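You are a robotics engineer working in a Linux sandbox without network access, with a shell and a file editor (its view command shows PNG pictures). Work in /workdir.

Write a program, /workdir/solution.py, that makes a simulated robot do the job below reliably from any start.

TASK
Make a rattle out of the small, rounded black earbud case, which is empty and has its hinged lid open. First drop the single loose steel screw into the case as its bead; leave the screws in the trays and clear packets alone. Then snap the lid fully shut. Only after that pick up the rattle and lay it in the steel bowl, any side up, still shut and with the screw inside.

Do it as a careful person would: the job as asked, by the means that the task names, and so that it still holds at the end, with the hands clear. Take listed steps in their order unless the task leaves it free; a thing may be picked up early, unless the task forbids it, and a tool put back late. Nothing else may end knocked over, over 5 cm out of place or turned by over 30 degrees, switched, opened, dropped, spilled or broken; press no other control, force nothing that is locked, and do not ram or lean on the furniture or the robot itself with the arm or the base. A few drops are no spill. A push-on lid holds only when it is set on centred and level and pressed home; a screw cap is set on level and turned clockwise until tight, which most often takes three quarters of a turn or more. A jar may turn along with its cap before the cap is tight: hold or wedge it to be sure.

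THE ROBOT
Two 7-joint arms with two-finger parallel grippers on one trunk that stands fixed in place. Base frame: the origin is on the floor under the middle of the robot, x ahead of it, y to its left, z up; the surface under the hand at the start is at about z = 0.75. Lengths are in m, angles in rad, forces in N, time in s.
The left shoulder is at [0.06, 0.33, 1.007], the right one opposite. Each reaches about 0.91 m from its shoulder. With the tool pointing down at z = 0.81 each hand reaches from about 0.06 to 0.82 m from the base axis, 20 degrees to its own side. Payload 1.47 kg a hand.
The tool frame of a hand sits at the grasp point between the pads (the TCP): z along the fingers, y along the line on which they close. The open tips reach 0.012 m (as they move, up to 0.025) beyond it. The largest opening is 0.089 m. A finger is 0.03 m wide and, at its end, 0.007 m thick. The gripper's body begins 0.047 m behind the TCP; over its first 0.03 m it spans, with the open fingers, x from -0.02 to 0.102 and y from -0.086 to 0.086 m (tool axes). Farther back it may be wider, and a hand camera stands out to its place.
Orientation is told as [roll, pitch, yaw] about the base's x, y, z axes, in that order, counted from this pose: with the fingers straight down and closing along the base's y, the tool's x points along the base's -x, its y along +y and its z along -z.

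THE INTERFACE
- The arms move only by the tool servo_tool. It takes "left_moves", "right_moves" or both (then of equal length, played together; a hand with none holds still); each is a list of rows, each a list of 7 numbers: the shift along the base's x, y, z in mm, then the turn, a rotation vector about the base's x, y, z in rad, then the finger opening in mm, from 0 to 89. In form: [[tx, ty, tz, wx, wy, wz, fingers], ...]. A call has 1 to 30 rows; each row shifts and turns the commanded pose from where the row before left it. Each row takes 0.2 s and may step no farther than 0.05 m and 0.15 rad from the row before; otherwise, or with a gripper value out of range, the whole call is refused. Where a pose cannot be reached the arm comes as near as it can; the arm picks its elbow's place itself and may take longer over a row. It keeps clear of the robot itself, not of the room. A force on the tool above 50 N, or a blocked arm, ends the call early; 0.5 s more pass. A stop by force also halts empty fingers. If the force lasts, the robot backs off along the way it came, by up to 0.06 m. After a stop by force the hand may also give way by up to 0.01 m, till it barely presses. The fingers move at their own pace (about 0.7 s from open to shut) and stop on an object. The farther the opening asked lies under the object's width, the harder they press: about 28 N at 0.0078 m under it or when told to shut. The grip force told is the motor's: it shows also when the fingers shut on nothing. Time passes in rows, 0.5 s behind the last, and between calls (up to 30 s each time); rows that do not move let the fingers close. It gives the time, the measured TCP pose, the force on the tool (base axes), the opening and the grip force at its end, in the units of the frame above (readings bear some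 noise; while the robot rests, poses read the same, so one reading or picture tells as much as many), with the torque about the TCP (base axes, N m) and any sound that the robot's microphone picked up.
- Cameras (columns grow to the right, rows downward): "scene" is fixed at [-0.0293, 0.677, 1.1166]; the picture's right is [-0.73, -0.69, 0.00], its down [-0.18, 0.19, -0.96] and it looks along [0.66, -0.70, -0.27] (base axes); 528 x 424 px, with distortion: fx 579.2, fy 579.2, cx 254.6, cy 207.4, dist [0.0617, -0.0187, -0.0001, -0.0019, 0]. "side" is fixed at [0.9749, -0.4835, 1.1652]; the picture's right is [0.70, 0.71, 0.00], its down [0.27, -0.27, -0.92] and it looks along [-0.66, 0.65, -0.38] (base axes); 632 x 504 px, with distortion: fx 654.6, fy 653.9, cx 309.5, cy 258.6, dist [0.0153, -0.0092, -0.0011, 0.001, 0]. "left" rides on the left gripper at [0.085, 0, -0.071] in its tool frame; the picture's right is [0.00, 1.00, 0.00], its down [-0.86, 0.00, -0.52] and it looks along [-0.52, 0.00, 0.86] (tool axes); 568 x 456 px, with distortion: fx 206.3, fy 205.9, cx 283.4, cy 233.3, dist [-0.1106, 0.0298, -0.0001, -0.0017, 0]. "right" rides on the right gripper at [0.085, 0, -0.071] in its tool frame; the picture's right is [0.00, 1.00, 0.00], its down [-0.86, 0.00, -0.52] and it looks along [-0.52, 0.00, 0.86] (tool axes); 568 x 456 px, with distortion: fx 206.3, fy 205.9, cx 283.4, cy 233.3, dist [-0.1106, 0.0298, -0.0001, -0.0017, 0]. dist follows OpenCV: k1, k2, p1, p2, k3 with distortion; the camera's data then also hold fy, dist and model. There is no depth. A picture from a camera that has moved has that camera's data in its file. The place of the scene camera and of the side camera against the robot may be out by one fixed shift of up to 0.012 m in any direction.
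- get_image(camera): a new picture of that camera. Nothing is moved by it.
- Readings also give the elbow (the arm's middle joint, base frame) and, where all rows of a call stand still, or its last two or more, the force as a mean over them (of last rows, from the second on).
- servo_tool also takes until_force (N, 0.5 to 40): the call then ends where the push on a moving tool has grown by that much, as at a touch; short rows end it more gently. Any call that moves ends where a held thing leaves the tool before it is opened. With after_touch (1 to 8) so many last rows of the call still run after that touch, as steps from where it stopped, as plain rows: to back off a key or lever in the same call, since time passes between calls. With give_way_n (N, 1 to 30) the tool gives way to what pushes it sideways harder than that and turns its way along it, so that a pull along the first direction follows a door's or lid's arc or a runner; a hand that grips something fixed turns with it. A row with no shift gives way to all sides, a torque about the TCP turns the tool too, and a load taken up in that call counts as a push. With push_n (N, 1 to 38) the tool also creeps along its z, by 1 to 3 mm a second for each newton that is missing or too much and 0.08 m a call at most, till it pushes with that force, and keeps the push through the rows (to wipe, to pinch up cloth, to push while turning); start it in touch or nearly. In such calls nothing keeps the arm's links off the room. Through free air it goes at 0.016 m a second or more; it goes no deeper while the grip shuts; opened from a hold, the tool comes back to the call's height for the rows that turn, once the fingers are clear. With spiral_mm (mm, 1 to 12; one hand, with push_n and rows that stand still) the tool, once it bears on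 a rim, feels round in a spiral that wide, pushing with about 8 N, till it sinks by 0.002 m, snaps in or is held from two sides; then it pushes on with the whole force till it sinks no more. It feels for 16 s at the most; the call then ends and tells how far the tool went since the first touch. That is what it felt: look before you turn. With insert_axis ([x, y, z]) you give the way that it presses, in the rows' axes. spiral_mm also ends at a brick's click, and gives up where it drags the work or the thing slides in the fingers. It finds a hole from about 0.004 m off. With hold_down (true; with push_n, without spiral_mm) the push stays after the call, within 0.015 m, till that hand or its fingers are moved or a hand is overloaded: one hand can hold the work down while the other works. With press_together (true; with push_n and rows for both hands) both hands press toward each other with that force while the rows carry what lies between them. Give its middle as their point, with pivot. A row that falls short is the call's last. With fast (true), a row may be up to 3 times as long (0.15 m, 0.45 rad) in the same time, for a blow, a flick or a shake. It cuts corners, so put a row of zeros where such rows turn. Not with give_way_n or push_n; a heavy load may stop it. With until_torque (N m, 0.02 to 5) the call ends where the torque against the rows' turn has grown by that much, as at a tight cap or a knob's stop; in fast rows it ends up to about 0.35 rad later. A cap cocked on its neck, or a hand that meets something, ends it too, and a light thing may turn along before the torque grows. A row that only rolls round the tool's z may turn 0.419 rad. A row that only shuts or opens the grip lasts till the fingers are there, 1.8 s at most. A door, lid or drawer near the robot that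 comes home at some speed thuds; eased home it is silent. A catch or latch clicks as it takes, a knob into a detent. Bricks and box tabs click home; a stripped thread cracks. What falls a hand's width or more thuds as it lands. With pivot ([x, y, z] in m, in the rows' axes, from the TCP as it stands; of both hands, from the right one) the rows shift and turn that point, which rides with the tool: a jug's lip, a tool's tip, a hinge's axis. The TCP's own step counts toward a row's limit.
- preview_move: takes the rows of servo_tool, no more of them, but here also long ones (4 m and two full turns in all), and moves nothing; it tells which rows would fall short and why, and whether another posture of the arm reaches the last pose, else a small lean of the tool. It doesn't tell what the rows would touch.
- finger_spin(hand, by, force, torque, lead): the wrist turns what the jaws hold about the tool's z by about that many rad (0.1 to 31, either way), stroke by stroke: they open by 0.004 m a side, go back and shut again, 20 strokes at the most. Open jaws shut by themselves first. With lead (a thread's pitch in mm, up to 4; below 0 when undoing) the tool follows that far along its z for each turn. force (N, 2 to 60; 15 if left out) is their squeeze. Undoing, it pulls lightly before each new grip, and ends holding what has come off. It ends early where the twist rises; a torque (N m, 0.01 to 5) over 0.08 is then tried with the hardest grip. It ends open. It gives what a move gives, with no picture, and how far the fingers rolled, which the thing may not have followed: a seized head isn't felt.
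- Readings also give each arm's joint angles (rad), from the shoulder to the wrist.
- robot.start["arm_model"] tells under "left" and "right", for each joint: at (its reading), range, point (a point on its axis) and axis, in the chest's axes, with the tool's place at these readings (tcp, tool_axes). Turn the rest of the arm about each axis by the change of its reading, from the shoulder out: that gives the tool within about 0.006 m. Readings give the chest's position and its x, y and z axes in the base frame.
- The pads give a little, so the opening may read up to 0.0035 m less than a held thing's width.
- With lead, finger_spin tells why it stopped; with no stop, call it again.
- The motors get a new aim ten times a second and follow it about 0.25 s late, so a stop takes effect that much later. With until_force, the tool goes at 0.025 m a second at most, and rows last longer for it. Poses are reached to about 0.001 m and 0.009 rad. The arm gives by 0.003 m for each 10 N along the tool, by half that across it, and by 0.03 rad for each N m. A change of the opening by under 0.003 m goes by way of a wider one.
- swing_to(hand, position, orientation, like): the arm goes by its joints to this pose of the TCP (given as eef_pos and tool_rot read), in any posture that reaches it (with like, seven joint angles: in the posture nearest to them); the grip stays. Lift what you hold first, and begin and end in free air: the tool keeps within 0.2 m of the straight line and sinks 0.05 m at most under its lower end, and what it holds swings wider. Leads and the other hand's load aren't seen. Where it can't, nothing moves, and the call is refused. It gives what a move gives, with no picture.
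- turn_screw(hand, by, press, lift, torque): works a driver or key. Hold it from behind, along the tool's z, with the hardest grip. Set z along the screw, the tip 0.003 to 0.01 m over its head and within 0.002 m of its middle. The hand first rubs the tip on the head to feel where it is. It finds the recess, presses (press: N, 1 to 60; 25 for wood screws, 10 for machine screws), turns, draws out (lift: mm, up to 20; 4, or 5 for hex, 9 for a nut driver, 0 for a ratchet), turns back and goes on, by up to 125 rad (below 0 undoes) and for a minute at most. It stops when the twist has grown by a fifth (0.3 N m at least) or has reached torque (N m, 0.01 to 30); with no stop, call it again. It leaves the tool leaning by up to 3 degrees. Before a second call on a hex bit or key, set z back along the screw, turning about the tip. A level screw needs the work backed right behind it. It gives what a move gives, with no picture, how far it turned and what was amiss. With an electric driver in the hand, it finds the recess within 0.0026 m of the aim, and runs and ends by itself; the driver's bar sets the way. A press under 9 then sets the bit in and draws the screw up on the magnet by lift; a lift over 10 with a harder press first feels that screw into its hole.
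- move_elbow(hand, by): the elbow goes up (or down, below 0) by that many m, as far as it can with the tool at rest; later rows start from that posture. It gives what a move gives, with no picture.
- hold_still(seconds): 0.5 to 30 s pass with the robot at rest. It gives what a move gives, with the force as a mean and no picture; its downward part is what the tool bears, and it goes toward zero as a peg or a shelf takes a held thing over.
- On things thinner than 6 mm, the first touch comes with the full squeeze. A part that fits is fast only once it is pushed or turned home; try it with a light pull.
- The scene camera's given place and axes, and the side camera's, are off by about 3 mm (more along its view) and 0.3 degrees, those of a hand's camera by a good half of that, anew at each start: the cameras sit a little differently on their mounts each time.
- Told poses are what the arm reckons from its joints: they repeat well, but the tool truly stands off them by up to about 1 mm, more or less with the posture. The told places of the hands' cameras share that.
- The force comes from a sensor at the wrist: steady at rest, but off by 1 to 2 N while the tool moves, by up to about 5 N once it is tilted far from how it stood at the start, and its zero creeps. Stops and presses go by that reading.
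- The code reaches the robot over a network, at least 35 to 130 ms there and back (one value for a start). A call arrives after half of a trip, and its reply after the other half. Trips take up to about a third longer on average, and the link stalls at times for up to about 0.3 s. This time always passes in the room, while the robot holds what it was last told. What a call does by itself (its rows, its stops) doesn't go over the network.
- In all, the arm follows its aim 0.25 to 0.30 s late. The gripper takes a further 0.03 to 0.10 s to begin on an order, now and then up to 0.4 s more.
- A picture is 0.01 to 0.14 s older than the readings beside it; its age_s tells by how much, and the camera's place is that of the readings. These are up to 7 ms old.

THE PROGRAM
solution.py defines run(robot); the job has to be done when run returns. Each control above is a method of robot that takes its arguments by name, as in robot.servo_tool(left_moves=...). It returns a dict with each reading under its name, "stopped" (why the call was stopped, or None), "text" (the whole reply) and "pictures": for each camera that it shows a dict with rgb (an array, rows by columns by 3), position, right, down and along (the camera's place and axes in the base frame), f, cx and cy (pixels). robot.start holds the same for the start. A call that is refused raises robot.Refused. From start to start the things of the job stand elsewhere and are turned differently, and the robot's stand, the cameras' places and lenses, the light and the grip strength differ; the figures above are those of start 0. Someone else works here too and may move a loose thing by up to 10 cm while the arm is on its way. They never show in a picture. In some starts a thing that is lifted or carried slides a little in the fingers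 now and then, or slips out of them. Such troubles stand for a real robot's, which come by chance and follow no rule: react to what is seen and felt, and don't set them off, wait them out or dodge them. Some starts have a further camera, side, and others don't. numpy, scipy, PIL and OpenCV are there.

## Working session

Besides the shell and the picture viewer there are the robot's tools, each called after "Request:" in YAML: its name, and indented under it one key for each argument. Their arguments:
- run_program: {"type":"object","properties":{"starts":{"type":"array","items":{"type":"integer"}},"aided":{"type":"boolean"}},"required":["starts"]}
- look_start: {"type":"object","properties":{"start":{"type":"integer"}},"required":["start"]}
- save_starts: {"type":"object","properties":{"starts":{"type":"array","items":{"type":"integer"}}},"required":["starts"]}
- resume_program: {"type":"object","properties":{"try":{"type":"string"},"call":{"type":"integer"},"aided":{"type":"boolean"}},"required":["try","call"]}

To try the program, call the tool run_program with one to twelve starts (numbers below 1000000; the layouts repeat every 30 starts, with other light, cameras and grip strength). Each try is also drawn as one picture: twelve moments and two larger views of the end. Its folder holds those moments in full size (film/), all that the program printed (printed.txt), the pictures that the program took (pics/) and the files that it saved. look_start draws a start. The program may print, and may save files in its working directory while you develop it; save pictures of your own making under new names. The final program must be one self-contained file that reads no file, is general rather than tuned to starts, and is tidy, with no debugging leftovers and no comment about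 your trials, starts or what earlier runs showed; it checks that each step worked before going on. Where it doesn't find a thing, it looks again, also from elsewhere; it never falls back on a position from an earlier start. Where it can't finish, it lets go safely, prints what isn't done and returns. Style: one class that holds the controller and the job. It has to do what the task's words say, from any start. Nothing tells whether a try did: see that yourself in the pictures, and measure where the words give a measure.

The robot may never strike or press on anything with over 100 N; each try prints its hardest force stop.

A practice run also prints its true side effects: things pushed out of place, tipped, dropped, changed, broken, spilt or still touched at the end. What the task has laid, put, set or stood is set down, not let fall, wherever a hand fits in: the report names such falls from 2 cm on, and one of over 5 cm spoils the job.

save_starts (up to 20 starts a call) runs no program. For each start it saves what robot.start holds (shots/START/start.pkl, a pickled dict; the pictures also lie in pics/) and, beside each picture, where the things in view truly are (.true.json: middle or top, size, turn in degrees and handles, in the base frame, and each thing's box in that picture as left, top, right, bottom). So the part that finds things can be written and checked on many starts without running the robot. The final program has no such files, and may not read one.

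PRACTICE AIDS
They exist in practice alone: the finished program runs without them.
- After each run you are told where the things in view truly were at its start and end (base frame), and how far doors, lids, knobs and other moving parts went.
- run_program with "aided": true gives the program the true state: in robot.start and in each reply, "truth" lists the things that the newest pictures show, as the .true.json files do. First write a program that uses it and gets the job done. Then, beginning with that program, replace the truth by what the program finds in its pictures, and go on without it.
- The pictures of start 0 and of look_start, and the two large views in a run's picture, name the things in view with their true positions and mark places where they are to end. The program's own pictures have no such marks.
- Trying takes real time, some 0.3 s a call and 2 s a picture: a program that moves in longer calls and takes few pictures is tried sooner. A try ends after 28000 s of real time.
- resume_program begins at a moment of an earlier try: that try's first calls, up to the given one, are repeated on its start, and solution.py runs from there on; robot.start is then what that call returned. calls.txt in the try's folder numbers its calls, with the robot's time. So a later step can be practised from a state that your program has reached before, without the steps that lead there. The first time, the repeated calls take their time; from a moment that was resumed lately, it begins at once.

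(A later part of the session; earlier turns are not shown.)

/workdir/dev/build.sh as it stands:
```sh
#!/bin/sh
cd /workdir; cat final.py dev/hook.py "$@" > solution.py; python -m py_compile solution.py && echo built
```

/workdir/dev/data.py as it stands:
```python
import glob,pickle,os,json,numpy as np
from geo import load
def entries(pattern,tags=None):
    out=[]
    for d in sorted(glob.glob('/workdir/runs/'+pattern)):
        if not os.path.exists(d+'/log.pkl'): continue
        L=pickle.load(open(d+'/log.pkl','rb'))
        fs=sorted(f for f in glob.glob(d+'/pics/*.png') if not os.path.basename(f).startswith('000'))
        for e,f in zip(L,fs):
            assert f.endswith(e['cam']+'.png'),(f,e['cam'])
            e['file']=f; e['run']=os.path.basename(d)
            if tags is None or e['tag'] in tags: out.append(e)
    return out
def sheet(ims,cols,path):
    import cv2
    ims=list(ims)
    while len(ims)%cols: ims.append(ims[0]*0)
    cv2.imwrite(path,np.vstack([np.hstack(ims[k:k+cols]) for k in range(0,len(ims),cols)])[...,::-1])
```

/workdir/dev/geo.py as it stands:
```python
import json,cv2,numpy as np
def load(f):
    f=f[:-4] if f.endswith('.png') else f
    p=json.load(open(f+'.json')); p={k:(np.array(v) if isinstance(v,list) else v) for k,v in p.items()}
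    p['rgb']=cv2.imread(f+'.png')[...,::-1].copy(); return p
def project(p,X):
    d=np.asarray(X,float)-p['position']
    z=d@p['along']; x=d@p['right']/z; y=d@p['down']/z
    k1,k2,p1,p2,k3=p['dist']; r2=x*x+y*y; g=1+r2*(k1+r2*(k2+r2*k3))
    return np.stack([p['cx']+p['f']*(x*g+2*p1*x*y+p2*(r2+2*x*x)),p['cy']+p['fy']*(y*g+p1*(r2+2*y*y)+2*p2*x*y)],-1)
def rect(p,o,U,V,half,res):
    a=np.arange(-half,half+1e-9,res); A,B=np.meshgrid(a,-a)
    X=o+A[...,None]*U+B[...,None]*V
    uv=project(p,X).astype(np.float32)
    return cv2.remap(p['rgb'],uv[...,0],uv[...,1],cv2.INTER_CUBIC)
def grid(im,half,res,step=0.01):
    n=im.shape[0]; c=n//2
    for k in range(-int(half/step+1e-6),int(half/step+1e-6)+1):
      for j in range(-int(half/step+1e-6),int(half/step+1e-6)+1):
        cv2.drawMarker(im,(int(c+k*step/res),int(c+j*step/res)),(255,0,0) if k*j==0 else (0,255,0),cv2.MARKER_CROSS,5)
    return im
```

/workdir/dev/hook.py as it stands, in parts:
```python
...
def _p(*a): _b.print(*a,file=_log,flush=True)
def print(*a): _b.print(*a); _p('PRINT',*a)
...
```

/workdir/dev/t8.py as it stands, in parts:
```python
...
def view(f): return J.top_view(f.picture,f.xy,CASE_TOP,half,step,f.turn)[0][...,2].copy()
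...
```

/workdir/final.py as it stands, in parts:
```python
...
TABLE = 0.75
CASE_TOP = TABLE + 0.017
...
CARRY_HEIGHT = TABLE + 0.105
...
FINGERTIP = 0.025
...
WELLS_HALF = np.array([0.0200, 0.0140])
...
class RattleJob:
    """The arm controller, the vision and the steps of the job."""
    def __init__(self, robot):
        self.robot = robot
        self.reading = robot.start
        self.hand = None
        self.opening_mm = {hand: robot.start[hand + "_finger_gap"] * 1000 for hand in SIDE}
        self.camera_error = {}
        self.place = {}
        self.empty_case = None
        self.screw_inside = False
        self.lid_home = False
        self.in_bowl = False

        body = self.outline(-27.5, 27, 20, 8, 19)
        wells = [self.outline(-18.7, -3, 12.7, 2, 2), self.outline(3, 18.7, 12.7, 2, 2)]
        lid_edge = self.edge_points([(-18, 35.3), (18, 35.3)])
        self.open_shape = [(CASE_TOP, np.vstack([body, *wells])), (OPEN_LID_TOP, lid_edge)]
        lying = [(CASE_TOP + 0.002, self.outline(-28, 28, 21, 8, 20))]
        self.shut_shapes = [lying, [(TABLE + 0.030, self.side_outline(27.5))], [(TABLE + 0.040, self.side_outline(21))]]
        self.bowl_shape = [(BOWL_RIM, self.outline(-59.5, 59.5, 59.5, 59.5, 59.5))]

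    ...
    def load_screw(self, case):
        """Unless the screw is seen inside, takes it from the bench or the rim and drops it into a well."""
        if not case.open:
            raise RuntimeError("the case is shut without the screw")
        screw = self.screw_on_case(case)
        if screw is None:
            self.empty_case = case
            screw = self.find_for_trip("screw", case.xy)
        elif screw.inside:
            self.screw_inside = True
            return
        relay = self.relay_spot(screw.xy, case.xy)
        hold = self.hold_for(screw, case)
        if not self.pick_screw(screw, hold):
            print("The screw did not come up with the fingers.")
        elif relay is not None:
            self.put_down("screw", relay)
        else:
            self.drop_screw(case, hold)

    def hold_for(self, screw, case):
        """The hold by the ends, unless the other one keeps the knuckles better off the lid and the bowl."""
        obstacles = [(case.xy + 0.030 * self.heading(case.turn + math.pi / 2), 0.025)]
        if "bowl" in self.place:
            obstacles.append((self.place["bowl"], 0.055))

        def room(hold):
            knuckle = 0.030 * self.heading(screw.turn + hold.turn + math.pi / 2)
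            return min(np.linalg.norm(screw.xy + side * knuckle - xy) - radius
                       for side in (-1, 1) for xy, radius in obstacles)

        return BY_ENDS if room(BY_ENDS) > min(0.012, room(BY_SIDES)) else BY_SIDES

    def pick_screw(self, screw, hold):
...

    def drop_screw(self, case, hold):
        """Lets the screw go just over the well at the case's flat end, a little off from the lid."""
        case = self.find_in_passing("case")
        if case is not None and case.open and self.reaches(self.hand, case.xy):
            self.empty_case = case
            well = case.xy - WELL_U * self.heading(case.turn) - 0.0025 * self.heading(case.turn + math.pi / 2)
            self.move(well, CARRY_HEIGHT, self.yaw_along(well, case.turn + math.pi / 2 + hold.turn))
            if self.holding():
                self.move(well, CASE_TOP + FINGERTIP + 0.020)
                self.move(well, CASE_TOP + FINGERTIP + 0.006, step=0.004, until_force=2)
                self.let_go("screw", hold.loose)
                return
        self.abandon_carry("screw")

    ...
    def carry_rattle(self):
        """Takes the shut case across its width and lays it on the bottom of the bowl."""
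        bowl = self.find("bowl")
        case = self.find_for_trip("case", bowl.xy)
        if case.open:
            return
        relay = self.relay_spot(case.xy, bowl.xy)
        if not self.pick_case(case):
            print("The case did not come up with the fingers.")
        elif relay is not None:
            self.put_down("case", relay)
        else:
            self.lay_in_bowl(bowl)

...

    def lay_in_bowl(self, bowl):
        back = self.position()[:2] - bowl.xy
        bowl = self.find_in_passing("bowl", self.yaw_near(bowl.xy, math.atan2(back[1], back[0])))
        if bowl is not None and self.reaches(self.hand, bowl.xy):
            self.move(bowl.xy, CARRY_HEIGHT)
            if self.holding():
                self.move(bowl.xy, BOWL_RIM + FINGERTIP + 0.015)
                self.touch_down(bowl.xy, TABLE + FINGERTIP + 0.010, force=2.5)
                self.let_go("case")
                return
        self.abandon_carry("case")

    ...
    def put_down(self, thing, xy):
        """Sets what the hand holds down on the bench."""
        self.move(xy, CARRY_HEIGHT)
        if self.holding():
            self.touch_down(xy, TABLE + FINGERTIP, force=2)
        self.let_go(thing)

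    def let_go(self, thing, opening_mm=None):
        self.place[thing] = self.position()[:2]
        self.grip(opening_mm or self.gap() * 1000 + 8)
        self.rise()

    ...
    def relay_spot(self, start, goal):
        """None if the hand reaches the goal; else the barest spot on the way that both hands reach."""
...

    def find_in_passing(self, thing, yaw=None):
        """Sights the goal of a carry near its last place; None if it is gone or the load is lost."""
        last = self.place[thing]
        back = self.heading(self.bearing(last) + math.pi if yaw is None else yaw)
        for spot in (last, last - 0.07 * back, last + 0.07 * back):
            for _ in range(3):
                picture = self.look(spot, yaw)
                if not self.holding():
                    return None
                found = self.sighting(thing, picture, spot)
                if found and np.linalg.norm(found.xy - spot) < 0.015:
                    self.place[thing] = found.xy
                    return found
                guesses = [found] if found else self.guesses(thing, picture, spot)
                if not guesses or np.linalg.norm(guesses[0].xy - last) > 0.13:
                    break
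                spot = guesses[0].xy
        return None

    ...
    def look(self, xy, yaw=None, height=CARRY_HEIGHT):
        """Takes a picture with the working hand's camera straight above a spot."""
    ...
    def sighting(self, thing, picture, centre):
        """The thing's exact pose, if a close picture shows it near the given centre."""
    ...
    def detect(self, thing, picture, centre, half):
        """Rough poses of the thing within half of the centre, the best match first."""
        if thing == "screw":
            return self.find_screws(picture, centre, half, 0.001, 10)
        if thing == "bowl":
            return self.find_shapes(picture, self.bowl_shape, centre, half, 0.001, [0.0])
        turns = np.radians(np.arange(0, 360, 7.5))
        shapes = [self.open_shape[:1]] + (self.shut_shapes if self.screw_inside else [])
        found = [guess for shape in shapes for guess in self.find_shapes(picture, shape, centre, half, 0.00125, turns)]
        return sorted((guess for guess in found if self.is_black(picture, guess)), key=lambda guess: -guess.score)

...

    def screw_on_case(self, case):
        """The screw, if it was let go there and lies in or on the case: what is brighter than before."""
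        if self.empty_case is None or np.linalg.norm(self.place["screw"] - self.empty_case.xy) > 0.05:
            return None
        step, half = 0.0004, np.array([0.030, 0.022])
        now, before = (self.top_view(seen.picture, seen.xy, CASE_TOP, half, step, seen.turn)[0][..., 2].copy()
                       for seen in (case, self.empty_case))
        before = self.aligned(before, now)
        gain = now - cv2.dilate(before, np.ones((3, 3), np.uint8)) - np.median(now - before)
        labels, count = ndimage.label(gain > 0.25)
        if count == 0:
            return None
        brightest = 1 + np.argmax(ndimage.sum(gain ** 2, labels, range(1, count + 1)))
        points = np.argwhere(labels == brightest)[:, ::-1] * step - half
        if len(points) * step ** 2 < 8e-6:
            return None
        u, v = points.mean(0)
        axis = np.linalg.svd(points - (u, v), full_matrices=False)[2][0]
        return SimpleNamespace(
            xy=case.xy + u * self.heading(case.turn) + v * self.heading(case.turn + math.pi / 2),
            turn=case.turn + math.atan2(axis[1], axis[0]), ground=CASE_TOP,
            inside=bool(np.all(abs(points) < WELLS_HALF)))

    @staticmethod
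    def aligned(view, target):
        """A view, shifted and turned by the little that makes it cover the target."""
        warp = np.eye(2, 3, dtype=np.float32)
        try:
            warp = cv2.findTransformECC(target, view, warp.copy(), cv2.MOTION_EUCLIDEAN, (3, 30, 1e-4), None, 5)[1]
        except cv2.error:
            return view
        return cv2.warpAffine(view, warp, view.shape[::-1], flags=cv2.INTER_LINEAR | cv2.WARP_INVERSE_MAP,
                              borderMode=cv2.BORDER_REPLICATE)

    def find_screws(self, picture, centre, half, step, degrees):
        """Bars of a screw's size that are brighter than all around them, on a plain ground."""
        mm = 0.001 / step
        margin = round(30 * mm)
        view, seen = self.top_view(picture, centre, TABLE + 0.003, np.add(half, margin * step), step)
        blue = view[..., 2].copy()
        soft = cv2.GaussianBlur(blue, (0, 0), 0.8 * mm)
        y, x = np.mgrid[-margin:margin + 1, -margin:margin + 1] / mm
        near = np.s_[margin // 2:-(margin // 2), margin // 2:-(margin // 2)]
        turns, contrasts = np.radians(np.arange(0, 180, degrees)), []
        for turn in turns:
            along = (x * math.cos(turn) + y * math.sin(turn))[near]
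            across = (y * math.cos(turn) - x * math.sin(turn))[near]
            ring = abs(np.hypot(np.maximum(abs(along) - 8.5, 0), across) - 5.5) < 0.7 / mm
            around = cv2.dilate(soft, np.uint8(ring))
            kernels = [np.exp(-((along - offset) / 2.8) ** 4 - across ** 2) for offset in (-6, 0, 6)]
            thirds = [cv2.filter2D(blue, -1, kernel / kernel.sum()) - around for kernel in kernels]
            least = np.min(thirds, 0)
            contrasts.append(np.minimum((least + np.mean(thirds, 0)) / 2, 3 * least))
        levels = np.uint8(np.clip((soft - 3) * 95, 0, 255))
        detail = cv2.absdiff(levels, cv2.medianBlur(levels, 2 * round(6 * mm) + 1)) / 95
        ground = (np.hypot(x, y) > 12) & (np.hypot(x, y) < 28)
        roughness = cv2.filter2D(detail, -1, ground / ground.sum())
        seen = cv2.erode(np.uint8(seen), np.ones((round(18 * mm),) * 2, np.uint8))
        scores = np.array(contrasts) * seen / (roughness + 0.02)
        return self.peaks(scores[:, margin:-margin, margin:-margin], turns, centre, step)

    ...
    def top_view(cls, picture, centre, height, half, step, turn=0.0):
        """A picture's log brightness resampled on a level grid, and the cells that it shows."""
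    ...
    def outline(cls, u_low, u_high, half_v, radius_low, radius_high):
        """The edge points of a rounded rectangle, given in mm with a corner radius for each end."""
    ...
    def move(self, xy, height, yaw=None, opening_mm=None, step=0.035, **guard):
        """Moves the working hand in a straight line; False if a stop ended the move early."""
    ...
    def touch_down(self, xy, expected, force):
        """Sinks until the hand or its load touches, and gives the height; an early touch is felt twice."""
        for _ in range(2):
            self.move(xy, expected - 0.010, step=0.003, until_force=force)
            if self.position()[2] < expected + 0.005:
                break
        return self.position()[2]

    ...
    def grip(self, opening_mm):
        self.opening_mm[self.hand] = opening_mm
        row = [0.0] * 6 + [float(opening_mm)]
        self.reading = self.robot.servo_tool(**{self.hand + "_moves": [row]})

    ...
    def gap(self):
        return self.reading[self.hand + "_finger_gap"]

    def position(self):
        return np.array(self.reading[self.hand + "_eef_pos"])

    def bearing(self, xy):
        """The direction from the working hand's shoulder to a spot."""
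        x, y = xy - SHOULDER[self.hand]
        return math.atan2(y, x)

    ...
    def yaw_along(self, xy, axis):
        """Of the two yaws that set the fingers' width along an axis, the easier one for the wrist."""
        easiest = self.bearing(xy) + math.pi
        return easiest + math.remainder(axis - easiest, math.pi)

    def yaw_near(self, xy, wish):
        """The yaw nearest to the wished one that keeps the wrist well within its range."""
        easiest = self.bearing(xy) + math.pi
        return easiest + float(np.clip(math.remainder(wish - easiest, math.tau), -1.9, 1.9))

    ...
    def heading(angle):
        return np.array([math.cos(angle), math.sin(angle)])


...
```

View /workdir/dev/o.png

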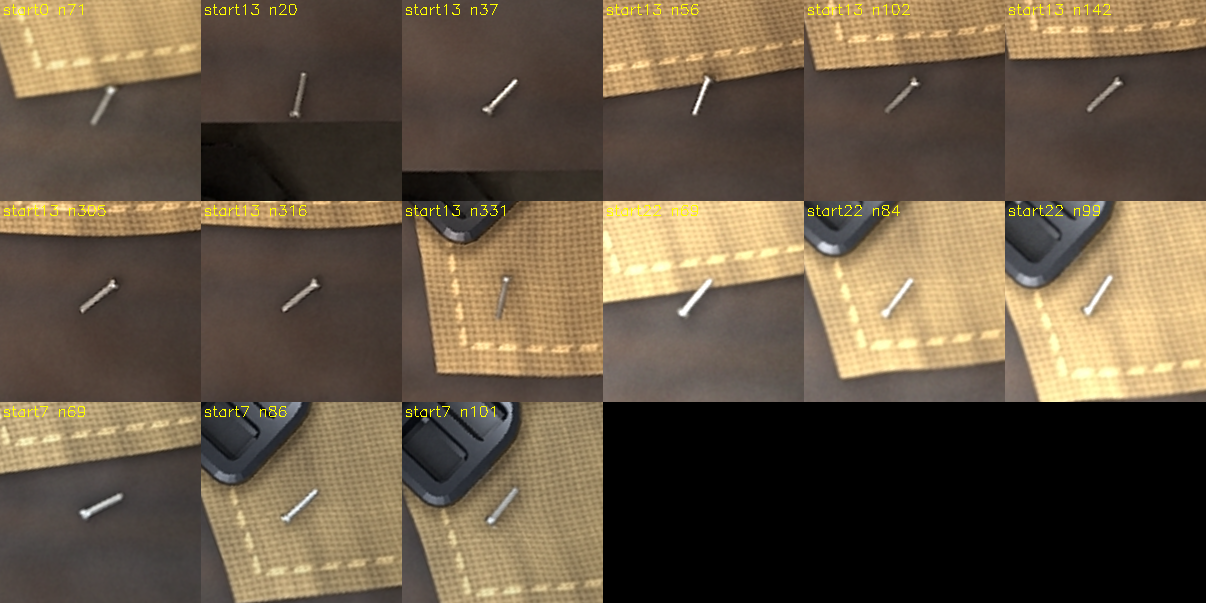

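```bash
cd /workdir && python - <<'EOF'
s=open('final.py').read()
a='''        blue = view[..., 2].copy()
'''
assert a in s
s=s.replace(a,'''        blue = view[..., 2] + KK * (view[..., 2] - view[..., 0])
''').replace("np.clip((soft - 3) * 95, 0, 255)","np.clip((soft - 2.5) * 70, 0, 255)").replace("+ 1)) / 95","+ 1)) / 70")
open('dev/fk.py','w').write(s)
EOF
cat > dev/t11.py <<'EOF'
import sys,time; sys.path.insert(0,'dev'); sys.path.insert(0,'.')
from data import *; from geo import load; import fk; from fk import *
from multiprocessing import Pool
cv2.setNumThreads(1)
J=RattleJob(SimpleNamespace(start={'left_finger_gap':0,'right_finger_gap':0}))
KS=(0,0.75,1.5,2.5)
def one(e):
    T=e['T']; c=np.array(T['screw']['centre'][:2]); cc=np.array(T['earbud case']['centre'][:2]); p=load(e['file']); o=p['position'][:2]
    out=[]
    for k in KS:
        fk.KK=k
        if e['kind']=='pos': g=J.find_screws(p,c,0.004,0.0005,5)[0]; out.append((g.score,1000*np.linalg.norm(g.xy-c)))
        else:
            G=J.find_screws(p,o,(0.12,0.12),0.001,15); n=[g for g in G if np.linalg.norm(g.xy-c)>0.02 and np.linalg.norm(g.xy-cc)>0.035]
            out.append((n[0].score,np.round(n[0].xy-cc,3)) if n else (0,0))
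    return e['kind'],out,e['file'][14:],T['screw']['centre'][2]
E=[];seen=set()
for pat in ('008*','014*','015*','017*'):
  for e in entries(pat):
    if e['cam']=='scene' or 'screw' not in e['T']: continue
    c=e['T']['screw']['centre']; o=json.load(open(e['file'][:-4]+'.json'))['position']
    pos=np.hypot(o[0]-c[0],o[1]-c[1])<0.015 and c[2]<0.757
    key=(e['run'],pos,round(o[0]*(100 if pos else 12)),round(o[1]*(100 if pos else 12)))
    if key in seen or (not pos and (pat in('008*','014*') or o[2]>0.96)): continue
    seen.add(key); e['kind']='pos' if pos else 'neg'; E.append(e)
print(len(E))
R=Pool(2).map(one,E)
P=sorted([r for r in R if r[0]=='pos'],key=lambda r:r[1][0][0])
for r in P[:22]: print(r[2],r[3],' | '.join('%.1f e%.1f'%q for q in r[1]))
print('median',np.median([[q[0] for q in r[1]] for r in P],0),'err',np.mean([[q[1] for q in r[1]] for r in P],0))
for i,k in enumerate(KS): print(k,[(round(r[1][i][0],1),r[1][i][1].tolist()) for r in sorted([r for r in R if r[0]=='neg'],key=lambda r:-r[1][i][0])[:5]])
EOF
time python dev/t11.py
```

```text
179
015_start0/pics/184_left.png 0.756 -1.8 e2.2 | -2.1 e3.2 | -2.5 e5.3 | -2.9 e4.3
017_start13/pics/372_right.png 0.754 -1.3 e3.5 | 2.5 e3.0 | 4.8 e3.0 | 7.3 e2.5
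017_start0/pics/085_right.png 0.754 3.9 e2.2 | 8.4 e2.1 | 9.3 e2.2 | 9.6 e2.2
017_start7/pics/124_right.png 0.755 4.1 e0.7 | 7.6 e0.7 | 10.5 e0.7 | 14.3 e1.1
017_start7/pics/120_right.png 0.755 4.5 e0.7 | 7.9 e1.1 | 10.7 e1.1 | 14.3 e1.5
017_start22/pics/117_right.png 0.754 5.7 e3.9 | 9.1 e3.9 | 11.9 e3.9 | 15.3 e3.9
017_start22/pics/100_right.png 0.754 5.8 e3.2 | 8.9 e3.2 | 11.3 e3.2 | 13.8 e3.2
017_start7/pics/103_right.png 0.754 7.4 e1.0 | 10.7 e1.0 | 13.8 e1.0 | 17.6 e1.0
017_start13/pics/068_right.png 0.754 8.0 e2.2 | 12.8 e1.8 | 14.3 e1.8 | 15.6 e1.8
017_start13/pics/123_right.png 0.752 9.0 e2.5 | 8.9 e2.5 | 8.9 e2.5 | 9.4 e2.5
017_start22/pics/083_right.png 0.755 9.2 e3.6 | 12.9 e3.6 | 12.3 e3.6 | 12.0 e3.6
008_start13/pics/023_right.png 0.752 10.4 e2.2 | 9.9 e2.2 | 9.1 e2.2 | 8.2 e1.8
017_start13/pics/094_right.png 0.754 10.5 e1.8 | 15.9 e1.8 | 17.7 e1.8 | 19.3 e1.8
017_start13/pics/134_right.png 0.752 10.8 e1.6 | 10.8 e2.1 | 10.7 e2.1 | 11.4 e2.1
017_start13/pics/025_right.png 0.752 12.4 e2.7 | 12.1 e2.2 | 11.3 e2.2 | 10.2 e2.2
008_start27/pics/023_right.png 0.752 12.9 e3.9 | 13.7 e3.9 | 13.6 e3.9 | 13.2 e3.9
017_start13/pics/223_right.png 0.752 13.0 e2.1 | 12.0 e2.1 | 12.2 e2.1 | 13.3 e1.8
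014_start11/pics/026_right.png 0.752 13.9 e2.7 | 14.9 e2.7 | 15.3 e2.7 | 15.8 e2.7
017_start7/pics/026_right.png 0.752 14.2 e1.1 | 14.5 e1.1 | 14.2 e1.1 | 13.9 e1.1
008_start14/pics/023_right.png 0.752 15.0 e3.2 | 15.9 e3.0 | 16.7 e3.5 | 17.3 e3.5
017_start22/pics/026_right.png 0.752 15.9 e3.2 | 17.4 e3.2 | 17.2 e2.9 | 16.4 e2.9
014_start22/pics/026_right.png 0.752 16.5 e3.6 | 18.1 e3.4 | 18.2 e3.4 | 17.4 e3.4
median [17.28969041 17.84511839 17.69929327 18.08173332] err [2.1700605  2.20066197 2.24640279 2.20760264]
0 [(7.8, [-0.013, -0.033]), (6.0, [0.229, 0.009]), (4.9, [0.045, -0.478]), (4.3, [-0.235, -0.359]), (3.8, [-0.013, -0.033])]
0.75 [(7.9, [-0.013, -0.033]), (6.9, [0.229, 0.009]), (4.4, [0.045, -0.478]), (4.3, [-0.235, -0.359]), (3.4, [-0.013, -0.033])]
1.5 [(7.7, [-0.013, -0.033]), (6.1, [0.229, 0.009]), (4.2, [-0.235, -0.359]), (4.2, [0.045, -0.478]), (3.5, [-0.072, 0.286])]
2.5 [(7.1, [-0.013, -0.033]), (5.2, [0.229, 0.009]), (4.3, [-0.235, -0.359]), (4.2, [-0.067, -0.003]), (4.0, [0.046, -0.478])]
real	1m13.885s
user	2m20.944s
sys	0m2.642s
```

```bash
cd /workdir && cp final.py dev/final_v2.py && python - <<'EOF'
s=open('final.py').read()
def rep(a,b):
    global s
    assert s.count(a)==1,(s.count(a),a)
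    s=s.replace(a,b)
def between(a,b,new):
    global s
    i=s.index(a); j=s.index(b,i); s=s[:i]+new+s[j:]
between('''        """Bars of a screw's size''','''        y, x = np.mgrid[-margin''','''        """Bars of a screw's size that are brighter or less brown than all around them, on a plain ground."""
        mm = 0.001 / step
        margin = round(30 * mm)
        view, seen = self.top_view(picture, centre, TABLE + 0.003, np.add(half, margin * step), step)
        steely = 3 * view[..., 2] - 2 * view[..., 0]
        soft = cv2.GaussianBlur(steely, (0, 0), 0.8 * mm)
''')
rep("cv2.filter2D(blue, -1","cv2.filter2D(steely, -1")
rep("np.clip((soft - 3) * 95, 0, 255)","np.clip((soft - 2) * 60, 0, 255)"); rep("+ 1)) / 95","+ 1)) / 60")
rep('''            return self.find_screws(picture, centre, half, 0.001, 10)
''','''            found = self.find_screws(picture, centre, half, 0.001, 10)
            return [guess for guess in found if np.linalg.norm(guess.xy - self.place.get("case", 0)) > 0.023]
''')
between('''    def screw_on_case(self''','''    @staticmethod
    def aligned''','''    def screw_on_case(self, case):
        """The screw, if it was let go there and lies in or on the case: what is brighter than before."""
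        empty = self.empty_case
        miss = np.linalg.norm(self.place["screw"] - empty.xy) if empty else math.inf
        if miss > 0.05:
            return None
        case = self.sighting("case", self.look(case.xy, self.yaw_near(case.xy, empty.picture["yaw"])), case.xy) or case
        step, half = 0.0004, np.array([0.028, 0.021])
        now, before = (self.top_view(seen.picture, seen.xy, CASE_TOP, half, step, seen.turn)[0][..., 2].copy()
                       for seen in (case, empty))
        before = self.aligned(before, now)
        gain = now - cv2.dilate(before, np.ones((3, 3), np.uint8)) - np.median(now - before)
        edge = self.outline(-26, 25, 19, 8, 19)[:, 0]
        top = cv2.fillPoly(np.zeros(gain.shape, np.uint8), [np.int32((np.c_[edge.real, edge.imag] + half) / step)], 1)
        labels, count = ndimage.label(gain * top > 0.25)
        if count == 0:
            return None
        brightest = 1 + np.argmax(ndimage.sum(gain ** 2, labels, range(1, count + 1)))
        points = np.argwhere(labels == brightest)[:, ::-1] * step - half
        inside = bool(np.all(abs(points) < WELLS_HALF))
        if len(points) * step ** 2 < (8e-6 if inside and miss < 0.015 else 25e-6):
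            return None
        u, v = points.mean(0)
        axis = np.linalg.svd(points - (u, v), full_matrices=False)[2][0]
        return SimpleNamespace(xy=case.xy + u * self.heading(case.turn) + v * self.heading(case.turn + math.pi / 2),
                               turn=case.turn + math.atan2(axis[1], axis[0]), ground=CASE_TOP, inside=inside)

    def way_out(self, screw):
        """The direction away from what lies close to the screw; None if the ground is plain all round."""
        view = self.top_view(screw.picture, screw.xy, TABLE, 0.028, 0.001)[0]
        y, x = np.mgrid[-28:29, -28:29]
        ring = (np.hypot(x, y) > 11) & (np.hypot(x, y) < 28)
        odd = ring & (np.linalg.norm(view - np.median(view[ring], 0), axis=2) > 0.6)
        return math.atan2(-y[odd].sum(), -x[odd].sum()) if odd.sum() > 0.03 * ring.sum() else None

''')
between('''        relay = self.relay_spot(screw.xy''','''    def hold_for(self''','''        way_out = self.way_out(screw) if self.screw_missed and screw.ground == TABLE else None
        self.screw_missed = False
        if way_out is not None:
            self.slide_screw(screw, way_out)
            return
        relay = self.relay_spot(screw.xy, case.xy)
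        hold = self.hold_for(screw, case)
        if not self.pick_screw(screw, hold):
            print("The screw did not come up with the fingers.")
            self.screw_missed = True
        elif relay is not None:
            self.put_down("screw", relay)
        else:
            self.drop_screw(case, hold)

    def slide_screw(self, screw, direction):
        """Slides the screw a little way under the shut fingertips, to where the fingers fit round it."""
        start = screw.xy + 0.004 * self.heading(direction)
        self.move(start, CARRY_HEIGHT, self.yaw_along(start, direction + math.pi / 2), opening_mm=0)
        self.move(start, TABLE + FINGERTIP + 0.04)
        touched = self.touch_down(start, TABLE + FINGERTIP + 0.005, force=1.5)
        self.move(start + 0.022 * self.heading(direction), touched - 0.0005, step=0.004)
        self.let_go("screw", 0)

''')
rep('''        self.grip(opening_mm or self.gap() * 1000 + 8)''','''        self.grip(self.gap() * 1000 + 8 if opening_mm is None else opening_mm)''')
rep('''        self.screw_inside = False
        self.lid_home''','''        self.screw_missed = False
        self.screw_inside = False
        self.lid_home''')
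rep('''        back = self.position()[:2] - bowl.xy
        bowl = self.find_in_passing("bowl", self.yaw_near(bowl.xy, math.atan2(back[1], back[0])))
''','''        bowl = self.find_in_passing("bowl")
''')
rep('''    def lay_in_bowl(self, bowl):''','''    def lay_in_bowl(self):''')
rep('''self.lay_in_bowl(bowl)''','''self.lay_in_bowl()''')
rep('''self.drop_screw(case, hold)''','''self.drop_screw(hold)''')
rep('''def drop_screw(self, case, hold)''','''def drop_screw(self, hold)''')
rep('''    def find_in_passing(self, thing, yaw=None):
        """Sights the goal of a carry near its last place; None if it is gone or the load is lost."""''','''    def find_in_passing(self, thing):
        """Sights the goal of a carry on the way to it; None if it is gone or the load is lost."""''')
rep('''        back = self.heading(self.bearing(last) + math.pi if yaw is None else yaw)
        for spot in (last, last - 0.07 * back, last + 0.07 * back):
''','''        x, y = self.position()[:2] - last
        yaw = self.yaw_near(last, math.atan2(y, x))
        for spot in (last + 0.07 * back * self.heading(yaw) for back in (0, -1, 1)):
''')
open('final.py','w').write(s)
EOF
cat > dev/x9.py <<'EOF'
import random
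MAX_STEPS=26
class _X(_Dev):
    todo=None
    def drop_screw(s,hold):
        T=s.robot.T; c=np.array(T['earbud case']['centre'][:2]); a=math.radians(T['earbud case']['yaw']); u,v=s.heading(a),s.heading(a+math.pi/2)
        if s.todo is None:
            random.seed(int(s.position()[0]*1e5)); s.todo=[(-43,-82),(-25,-85),(-25,-50),(-10,-34),(-42,0)]
        if not s.todo: return super().drop_screw(hold)
        q=s.todo.pop(0); xy=c+0.001*(q[0]*u+q[1]*v)
        s.move(xy,CARRY_HEIGHT,s.yaw_along(xy,random.uniform(0,3.14))); s.move(xy,CASE_TOP+FINGERTIP+0.006,step=0.01,until_force=2)
        s.let_go('screw',hold.loose); s.robot.get_image(camera='scene'); t=T['screw']; d=t['centre'][:2]-c
        _p('RES',q,'uv %.0f %.0f'%(1000*d@u,1000*d@v),t['centre'],'rel yaw %.0f'%((t['yaw']-math.degrees(a))%180))
    def slide_screw(s,screw,direction):
        a=np.array(s.robot.T['screw']['centre']); super().slide_screw(screw,direction); s.robot.get_image(camera='scene')
        _p('RES slide %.0f'%math.degrees(direction),np.round(1000*(s.robot.T['screw']['centre']-a)))
    def shut_lid(s,case): raise RuntimeError('dev end')
_JOB=_X
EOF
dev/build.sh dev/x9.py
```

```text
built
```

Request:
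run_program:
  starts: [0,13,7]
  aided: true

```text
start 0: the program ran to its end; ended at 503 s after 363 calls; force stops 0; side effects: none; picture: runs/018_start0/film.png
truly, at the start (base frame, m): screw middle [0.532, 0.034, 0.752], turned 43.0 degrees; earbud case middle [0.599, -0.117, 0.76], turned -42.0 degrees; earbud case lid middle [0.62, -0.094, 0.789], turned to 100.0 degrees (shut 0.0, open 100.0); steel bowl middle [0.59, 0.33, 0.773], turned 149.0 degrees; blanking plate middle [0.654, 0.024, 0.768], turned 180.0 degrees; black phone middle [0.699, -0.149, 0.759], turned -71.0 degrees
truly, at the end (base frame, m): screw middle [0.548, -0.152, 0.755], turned 145.0 degrees; earbud case middle [0.571, -0.141, 0.76], turned -42.0 degrees; earbud case lid middle [0.592, -0.118, 0.788], turned to 99.9 degrees (shut 0.0, open 100.0); steel bowl middle [0.59, 0.33, 0.773], turned 149.0 degrees; jute sacking middle [0.723, -0.344, 0.76], its own corners [[0.519, -0.11, 0.753], [0.619, -0.646, 0.752], [0.949, -0.586, 0.754], [0.846, -0.077, 0.754]], 70% lying open; clear wrapper middle [0.734, 0.425, 0.754], its own corners [[0.763, 0.368, 0.752], [0.78, 0.467, 0.752], [0.71, 0.483, 0.755], [0.685, 0.386, 0.752]], 98% lying open
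truly, parts that move: earbud case lid turns from 0 (shut) to 100 (open) degrees: 100 at the start, 99.7 to 100 on the way, 99.9 at the end; piano switch rocker turns from 0 (shut) to 10 (open) degrees: 0 at the start, 0 to 0 on the way, 0 at the end
The screw did not come up with the fingers.
The screw did not come up with the fingers.
The screw did not come up with the fingers.
The screw did not come up with the fingers.
The screw did not come up with the fingers.
Stopped: the screw was not found.
Not done: the screw is not in the case; the lid is not shut; the rattle is not in the bowl.

start 13: the program ran to its end; ended at 547 s after 392 calls; force stops 0; side effects: none; picture: runs/018_start13/film.png
truly, at the start (base frame, m): screw middle [0.331, -0.21, 0.752], turned 168.0 degrees; earbud case middle [0.499, -0.166, 0.76], turned -42.0 degrees; earbud case lid middle [0.52, -0.144, 0.789], turned to 100.0 degrees (shut 0.0, open 100.0); steel bowl middle [0.402, 0.052, 0.773], turned 106.0 degrees; jute sacking middle [0.624, -0.394, 0.76], its own corners [[0.422, -0.165, 0.753], [0.519, -0.696, 0.752], [0.849, -0.636, 0.754], [0.746, -0.126, 0.754]], 70% lying open; black phone middle [0.599, -0.199, 0.759], turned -71.0 degrees; blanking plate middle [0.554, -0.026, 0.768], turned 180.0 degrees; blanking plate middle [0.618, -0.015, 0.782], turned -97.0 degrees; blanking plate middle [0.603, -0.023, 0.766], turned 37.0 degrees; blanking plate middle [0.606, -0.05, 0.765], turned -180.0 degrees; small oil bottle middle [0.703, -0.153, 0.765], turned 111.0 degrees; green bottle cap middle [0.591, -0.088, 0.762], turned -90.0 degrees; blanking plate middle [0.642, -0.011, 0.764], turned -96.0 degrees; fennel sachet middle [0.605,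 -0.089, 0.754], its own corners [[0.564, -0.054, 0.754], [0.564, -0.124, 0.754], [0.645, -0.124, 0.754], [0.645, -0.054, 0.754]], 100% lying open; oil bottle cap middle [0.724, -0.145, 0.766], turned 111.0 degrees; blanking plate middle [0.676, -0.039, 0.774], turned 152.0 degrees
truly, at the end (base frame, m): screw middle [0.457, -0.206, 0.754], turned 162.0 degrees; earbud case middle [0.479, -0.191, 0.76], turned -35.0 degrees; earbud case lid middle [0.497, -0.166, 0.788], turned to 99.6 degrees (shut 0.0, open 100.0); steel bowl middle [0.402, 0.052, 0.773], turned 106.0 degrees; green card scrap middle [0.61, 0.484, 0.753], its own corners [[0.581, 0.5, 0.753], [0.616, 0.452, 0.753], [0.639, 0.468, 0.752], [0.604, 0.516, 0.754]], 100% lying open; jute sacking middle [0.623, -0.394, 0.76], its own corners [[0.406, -0.165, 0.753], [0.519, -0.696, 0.752], [0.849, -0.636, 0.754], [0.746, -0.126, 0.754]], 71% lying open; clear wrapper middle [0.634, 0.375, 0.754], its own corners [[0.663, 0.318, 0.752], [0.68, 0.417, 0.752], [0.61, 0.433, 0.755], [0.585, 0.337, 0.752]], 98% lying open; black phone middle [0.605, -0.204, 0.759], turned -66.0 degrees; clear wrapper middle [0.698, 0.561, 0.755], its own corners [[0.652, 0.536, 0.752], [0.726, 0.518, 0.764], [0.745, 0.582, 0.752], [0.667, 0.605, 0.754]], 95% lying open
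truly, parts that move: earbud case lid turns from 0 (shut) to 100 (open) degrees: 100 at the start, 99.6 to 100 on the way, 99.6 at the end; piano switch rocker turns from 0 (shut) to 10 (open) degrees: 0 at the start, 0 to 0 on the way, 0 at the end; piano switch rocker turns from 0 (shut) to 10 (open) degrees: 0 at the start, 0 to 0 on the way, 0 at the end; piano switch rocker turns from 0 (shut) to 10 (open) degrees: 0 at the start, 0 to 0 on the way, 0 at the end; piano switch rocker turns from 0 (shut) to 10 (open) degrees: 0 at the start, 0 to 0 on the way, 0 at the end
The screw did not come up with the fingers.
The screw did not come up with the fingers.
The screw did not come up with the fingers.
The screw did not come up with the fingers.
The screw did not come up with the fingers.
The screw did not come up with the fingers.
The screw did not come up with the fingers.
The screw did not come up with the fingers.
The screw did not come up with the fingers.
Stopped: the screw was not found.
Not done: the screw is not in the case; the lid is not shut; the rattle is not in the bowl.

start 7: the program ran to its end; ended at 450 s after 314 calls; force stops 0; side effects: none; picture: runs/018_start7/film.png
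truly, at the start (base frame, m): screw middle [0.465, 0.048, 0.752], turned 177.0 degrees; earbud case middle [0.499, -0.117, 0.76], turned -42.0 degrees; earbud case lid middle [0.52, -0.094, 0.789], turned to 100.0 degrees (shut 0.0, open 100.0); steel bowl middle [0.501, 0.288, 0.773], turned 126.0 degrees; blanking plate middle [0.554, 0.024, 0.768], turned 180.0 degrees; black phone middle [0.599, -0.149, 0.759], turned -71.0 degrees; green bottle cap middle [0.591, -0.038, 0.762], turned -90.0 degrees; blanking plate middle [0.618, 0.035, 0.782], turned -97.0 degrees; blanking plate middle [0.603, 0.027, 0.766], turned 37.0 degrees; fennel sachet middle [0.605, -0.039, 0.754], its own corners [[0.564, -0.004, 0.754], [0.564, -0.074, 0.754], [0.645, -0.074, 0.754], [0.645, -0.004, 0.754]], 100% lying open; blanking plate middle [0.606, 0.0, 0.765], turned -180.0 degrees; jute sacking middle [0.624, -0.344, 0.76], its own corners [[0.422, -0.115, 0.753], [0.519, -0.646, 0.752], [0.849, -0.586, 0.754], [0.746, -0.077, 0.754]], 70% lying open; blanking plate middle [0.642, 0.039, 0.764], turned -97.0 degrees; small oil bottle middle [0.703, -0.104, 0.765], turned 111.0 degrees; blanking plate middle [0.676, 0.011, 0.774], turned 152.0 degrees; socket insert middle [0.671, 0.022, 0.76], turned 7.0 degrees
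truly, at the end (base frame, m): screw middle [0.456, -0.147, 0.755], turned 145.0 degrees; earbud case middle [0.475, -0.132, 0.76], turned -40.0 degrees; earbud case lid middle [0.496, -0.109, 0.788], turned to 100.0 degrees (shut 0.0, open 100.0); steel bowl middle [0.501, 0.288, 0.773], turned 126.0 degrees; jute sacking middle [0.623, -0.344, 0.76], its own corners [[0.419, -0.111, 0.753], [0.519, -0.646, 0.752], [0.849, -0.586, 0.754], [0.746, -0.077, 0.754]], 70% lying open; clear wrapper middle [0.634, 0.425, 0.754], its own corners [[0.663, 0.368, 0.752], [0.68, 0.467, 0.752], [0.61, 0.483, 0.755], [0.585, 0.386, 0.752]], 98% lying open; green card scrap middle [0.61, 0.534, 0.753], its own corners [[0.581, 0.55, 0.753], [0.616, 0.501, 0.753], [0.639, 0.518, 0.752], [0.604, 0.566, 0.754]], 100% lying open; black phone middle [0.599, -0.149, 0.759], turned -71.0 degrees
truly, parts that move: earbud case lid turns from 0 (shut) to 100 (open) degrees: 100 at the start, 100 to 100 on the way, 100 at the end; piano switch rocker turns from 0 (shut) to 10 (open) degrees: 0 at the start, 0 to 0 on the way, 0 at the end; piano switch rocker turns from 0 (shut) to 10 (open) degrees: 0 at the start, 0 to 0 on the way, 0 at the end; piano switch rocker turns from 0 (shut) to 10 (open) degrees: 0 at the start, 0 to 0 on the way, 0 at the end; piano switch rocker turns from 0 (shut) to 10 (open) degrees: 0 at the start, 0 to 0 on the way, 0 at the end
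The screw did not come up with the fingers.
The screw did not come up with the fingers.
The screw did not come up with the fingers.
The screw did not come up with the fingers.
The screw did not come up with the fingers.
The screw did not come up with the fingers.
The screw did not come up with the fingers.
Stopped: the screw was not found.
Not done: the screw is not in the case; the lid is not shut; the rattle is not in the bowl.
```

```bash
cd /workdir; for d in runs/018*; do echo $d; grep -E "^RES|^PRINT [S]|PRINT The screw|SIGHT screw|ONCASE n" $d/log.txt | cut -c1-110 | sed 's/SIGHT screw \[[^]]*\] [0-9]* //; s/PRINT The screw did not.*/MISS/' | head -45 | tr '\n' ';' | sed 's/RES/\nRES/g'; echo; done
```

```text
runs/018_start0
   score 27.80  ERR [-0.5  0. ] -3;
RES (-43, -82) uv -40 -81 [0.515, -0.151, 0.752] rel yaw 118;   score 16.44  ERR [-0.2  0. ] -1;
RES (-25, -85) uv -23 -85 [0.525, -0.165, 0.752] rel yaw 144;   score 16.17  ERR [-0.7  1. ] -2;MISS;   score 11.70  ERR [-0.2  1. ] 3;
RES slide -171 [-10.  -2.   0.];   score 18.00  ERR [-0.2  0.3] -1;   score 17.65  ERR [-0.2  0.8] -1;
RES (-25, -50) uv -24 -51 [0.548, -0.135, 0.755] rel yaw 111;   score 15.71  ERR [-0.2  0.4] -2;
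RES (-10, -34) uv -8 -33 [0.573, -0.133, 0.754] rel yaw 146;   score 13.98  ERR [0.3 0.2] 2;MISS;   score 13.32  ERR [ 0.3 -0.8] 3;
RES slide -142 [ 0.  0. -1.];   score 12.61  ERR [-0.2  0.4] 3;   score 12.42  ERR [-0.2 -0.1] 3;MISS;   score 6.11  ERR [-0.2 -0.1] 5;
RES slide -153 [-1.  0.  0.];   score 6.67  ERR [ 0. -3.] 5;   SIGHT screw None [ 0.572 -0.136] [0.572, -0.133, 0.755];   SIGHT screw None [ 0.572 -0.134] [0.572, -0.133, 0.755];   SIGHT screw None [ 0.696 -0.088] [0.572, -0.133, 0.755];   score 6.96  ERR [ 1.5 -1. ] 5;   score 6.25  ERR [1.5 0.5] 5;   score 6.91  ERR [ 1.  -0.5] 5;   SIGHT screw None [ 0.573 -0.134] [0.572, -0.133, 0.755];   SIGHT screw None [ 0.571 -0.132] [0.572, -0.133, 0.755];   score 7.50  ERR [ 1.  -0.5] 5;MISS;   score 11.21  ERR [ 1.5 -2. ] 3;   score 6.85  ERR [-0.5  0.5] 3;
RES slide -163 [-15.  -9.   0.];   score 5.41  ERR [-0.6  0.2] 1;MISS;   SIGHT screw None [ 0.556 -0.142] [0.557, -0.142, 0.754];   SIGHT screw None [ 0.555 -0.142] [0.557, -0.142, 0.754];   score 7.31  ERR [ 0.5 -1.5] -3;   SIGHT screw None [ 0.558 -0.144] [0.557, -0.142, 0.754];   SIGHT screw None [ 0.556 -0.142] [0.557, -0.142, 0.754];   SIGHT screw None [ 0.697 -0.088] [0.557, -0.142, 0.754];   score 7.47  ERR [-1.  -0.5] -3;
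runs/018_start13
   score 9.13  ERR [1. 0.] 2;
RES (-43, -82) uv -42 -85 [0.411, -0.201, 0.752] rel yaw 85;   score 18.36  ERR [0.2 0.1] 2;MISS;   score 19.39  ERR [0.7 0.6] 0;
RES slide -171 [1. 0. 0.];   score 20.97  ERR [-0.2  0.4] 0;   score 21.26  ERR [-0.2 -0.1] 0;MISS;   score 19.69  ERR [ 0.3 -0.1] -2;   score 21.59  ERR [-0.2  0.4] 3;
RES (-25, -85) uv -24 -87 [0.424, -0.217, 0.752] rel yaw 146;   score 14.88  ERR [0.1 0.8] 0;MISS;   score 12.99  ERR [0.1 1.3] -1;
RES slide -173 [-8. -2.  0.];   score 14.34  ERR [-0.9  1.2] 0;   score 14.80  ERR [0.1 0.7] 0;MISS;   score 14.88  ERR [0.6 0.2] -2;
RES slide -171 [-3. -2.  0.];   score 16.10  ERR [-0.1  1.6] 0;   score 16.91  ERR [0.4 0.6] 0;
RES (-25, -50) uv -26 -52 [0.445, -0.187, 0.755] rel yaw 106;   score 18.21  ERR [0.5 1. ] 1;
RES (-10, -34) uv -10 -35 [0.468, -0.185, 0.754] rel yaw 132;   score 15.73  ERR [-0.2 -0.4] 0;MISS;   score 11.55  ERR [0.3 0.1] 0;
RES slide -143 [ 0. -3.  0.];   score 13.14  ERR [0.6 0.3] 2;   score 14.37  ERR [0.6 0.3] -3;MISS;   score 12.76  ERR [0.6 0.3] 2;
RES slide -147 [0. 1. 0.];   score 12.12  ERR [0.6 0. ] -1;   score 11.37  ERR [0.1 0. ] 4;MISS;   score 10.13  ERR [ 0.6 -0.5] 4;
RES slide -157 [-1. -6.  0.];   score 9.39  ERR [0.  1.3] 0;   score 12.47  ERR [0.5 0.3] 0;MISS;   score 12.33  ERR [-0.5 -0.2] 0;
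RES slide -150 [-12. -11.   0.];
runs/018_start7
   score 14.91  ERR [-0.  -0.5] -2;
RES (-43, -82) uv -42 -79 [0.415, -0.147, 0.752] rel yaw 62;   score 10.44  ERR [ 0.3 -0.5] 0;MISS;   score 10.72  ERR [-0.7 -1. ] 0;
RES slide -170 [-5. -2.  0.];   score 10.69  ERR [-0.7 -0.2] 0;   score 12.54  ERR [-1.7 -0.2] 0;MISS;   score 12.28  ERR [-0.7 -0.2] 0;
RES slide -171 [0. 0. 0.];   score 9.04  ERR [-1.  -0.5] 2;   score 12.71  ERR [-1.5 -0.5] 2;
RES (-25, -85) uv -30 -90 [0.416, -0.164, 0.752] rel yaw 161;   score 15.91  ERR [-0.6  0.9] 1;
RES (-25, -50) uv -24 -50 [0.447, -0.136, 0.755] rel yaw 134;   score 18.11  ERR [-0.2 -0.3] -1;
RES (-10, -34) uv -11 -31 [0.471, -0.131, 0.754] rel yaw 52;   score 12.98  ERR [-0.5 -0.1] 0;MISS;   score 9.84  ERR [-2.  -0.6] -8;
RES slide -139 [0. 0. 0.];   score 12.55  ERR [-0.7  0.1] -3;   score 11.88  ERR [-1.7 -0.4] -3;MISS;   score 8.93  ERR [-3.2 -0.4] -4;
RES slide -140 [0. 0. 0.];   score 10.79  ERR [-0.6 -0.6] 1;   score 10.88  ERR [-2.1 -0.6] -4;MISS;   score 8.62  ERR [-2.1 -0.1] -6;
RES slide -134 [0. 0. 0.];   score 10.97  ERR [-0.4 -0.5] 0;   score 7.82  ERR [-2.4  0. ] -5;MISS;   score 8.55  ERR [-2.9  0.5] -5;
RES slide -134 [-1. -1.  0.];   score 11.36  ERR [-0.1  0.1] -3;   score 6.14  ERR [-1.1  0.1] -3;MISS;   score 5.97  ERR [-2.1  0.6] -3;
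RES slide -136 [-12. -12.   1.];   SIGHT screw None [ 0.447 -0.153] [0.456, -0.147, 0.755];   SIGHT screw None [ 0.454 -0.146] [0.456, -0.147, 0.755];   SIGHT screw None [ 0.474 -0.07 ] [0.456, -0.147, 0.755];
```

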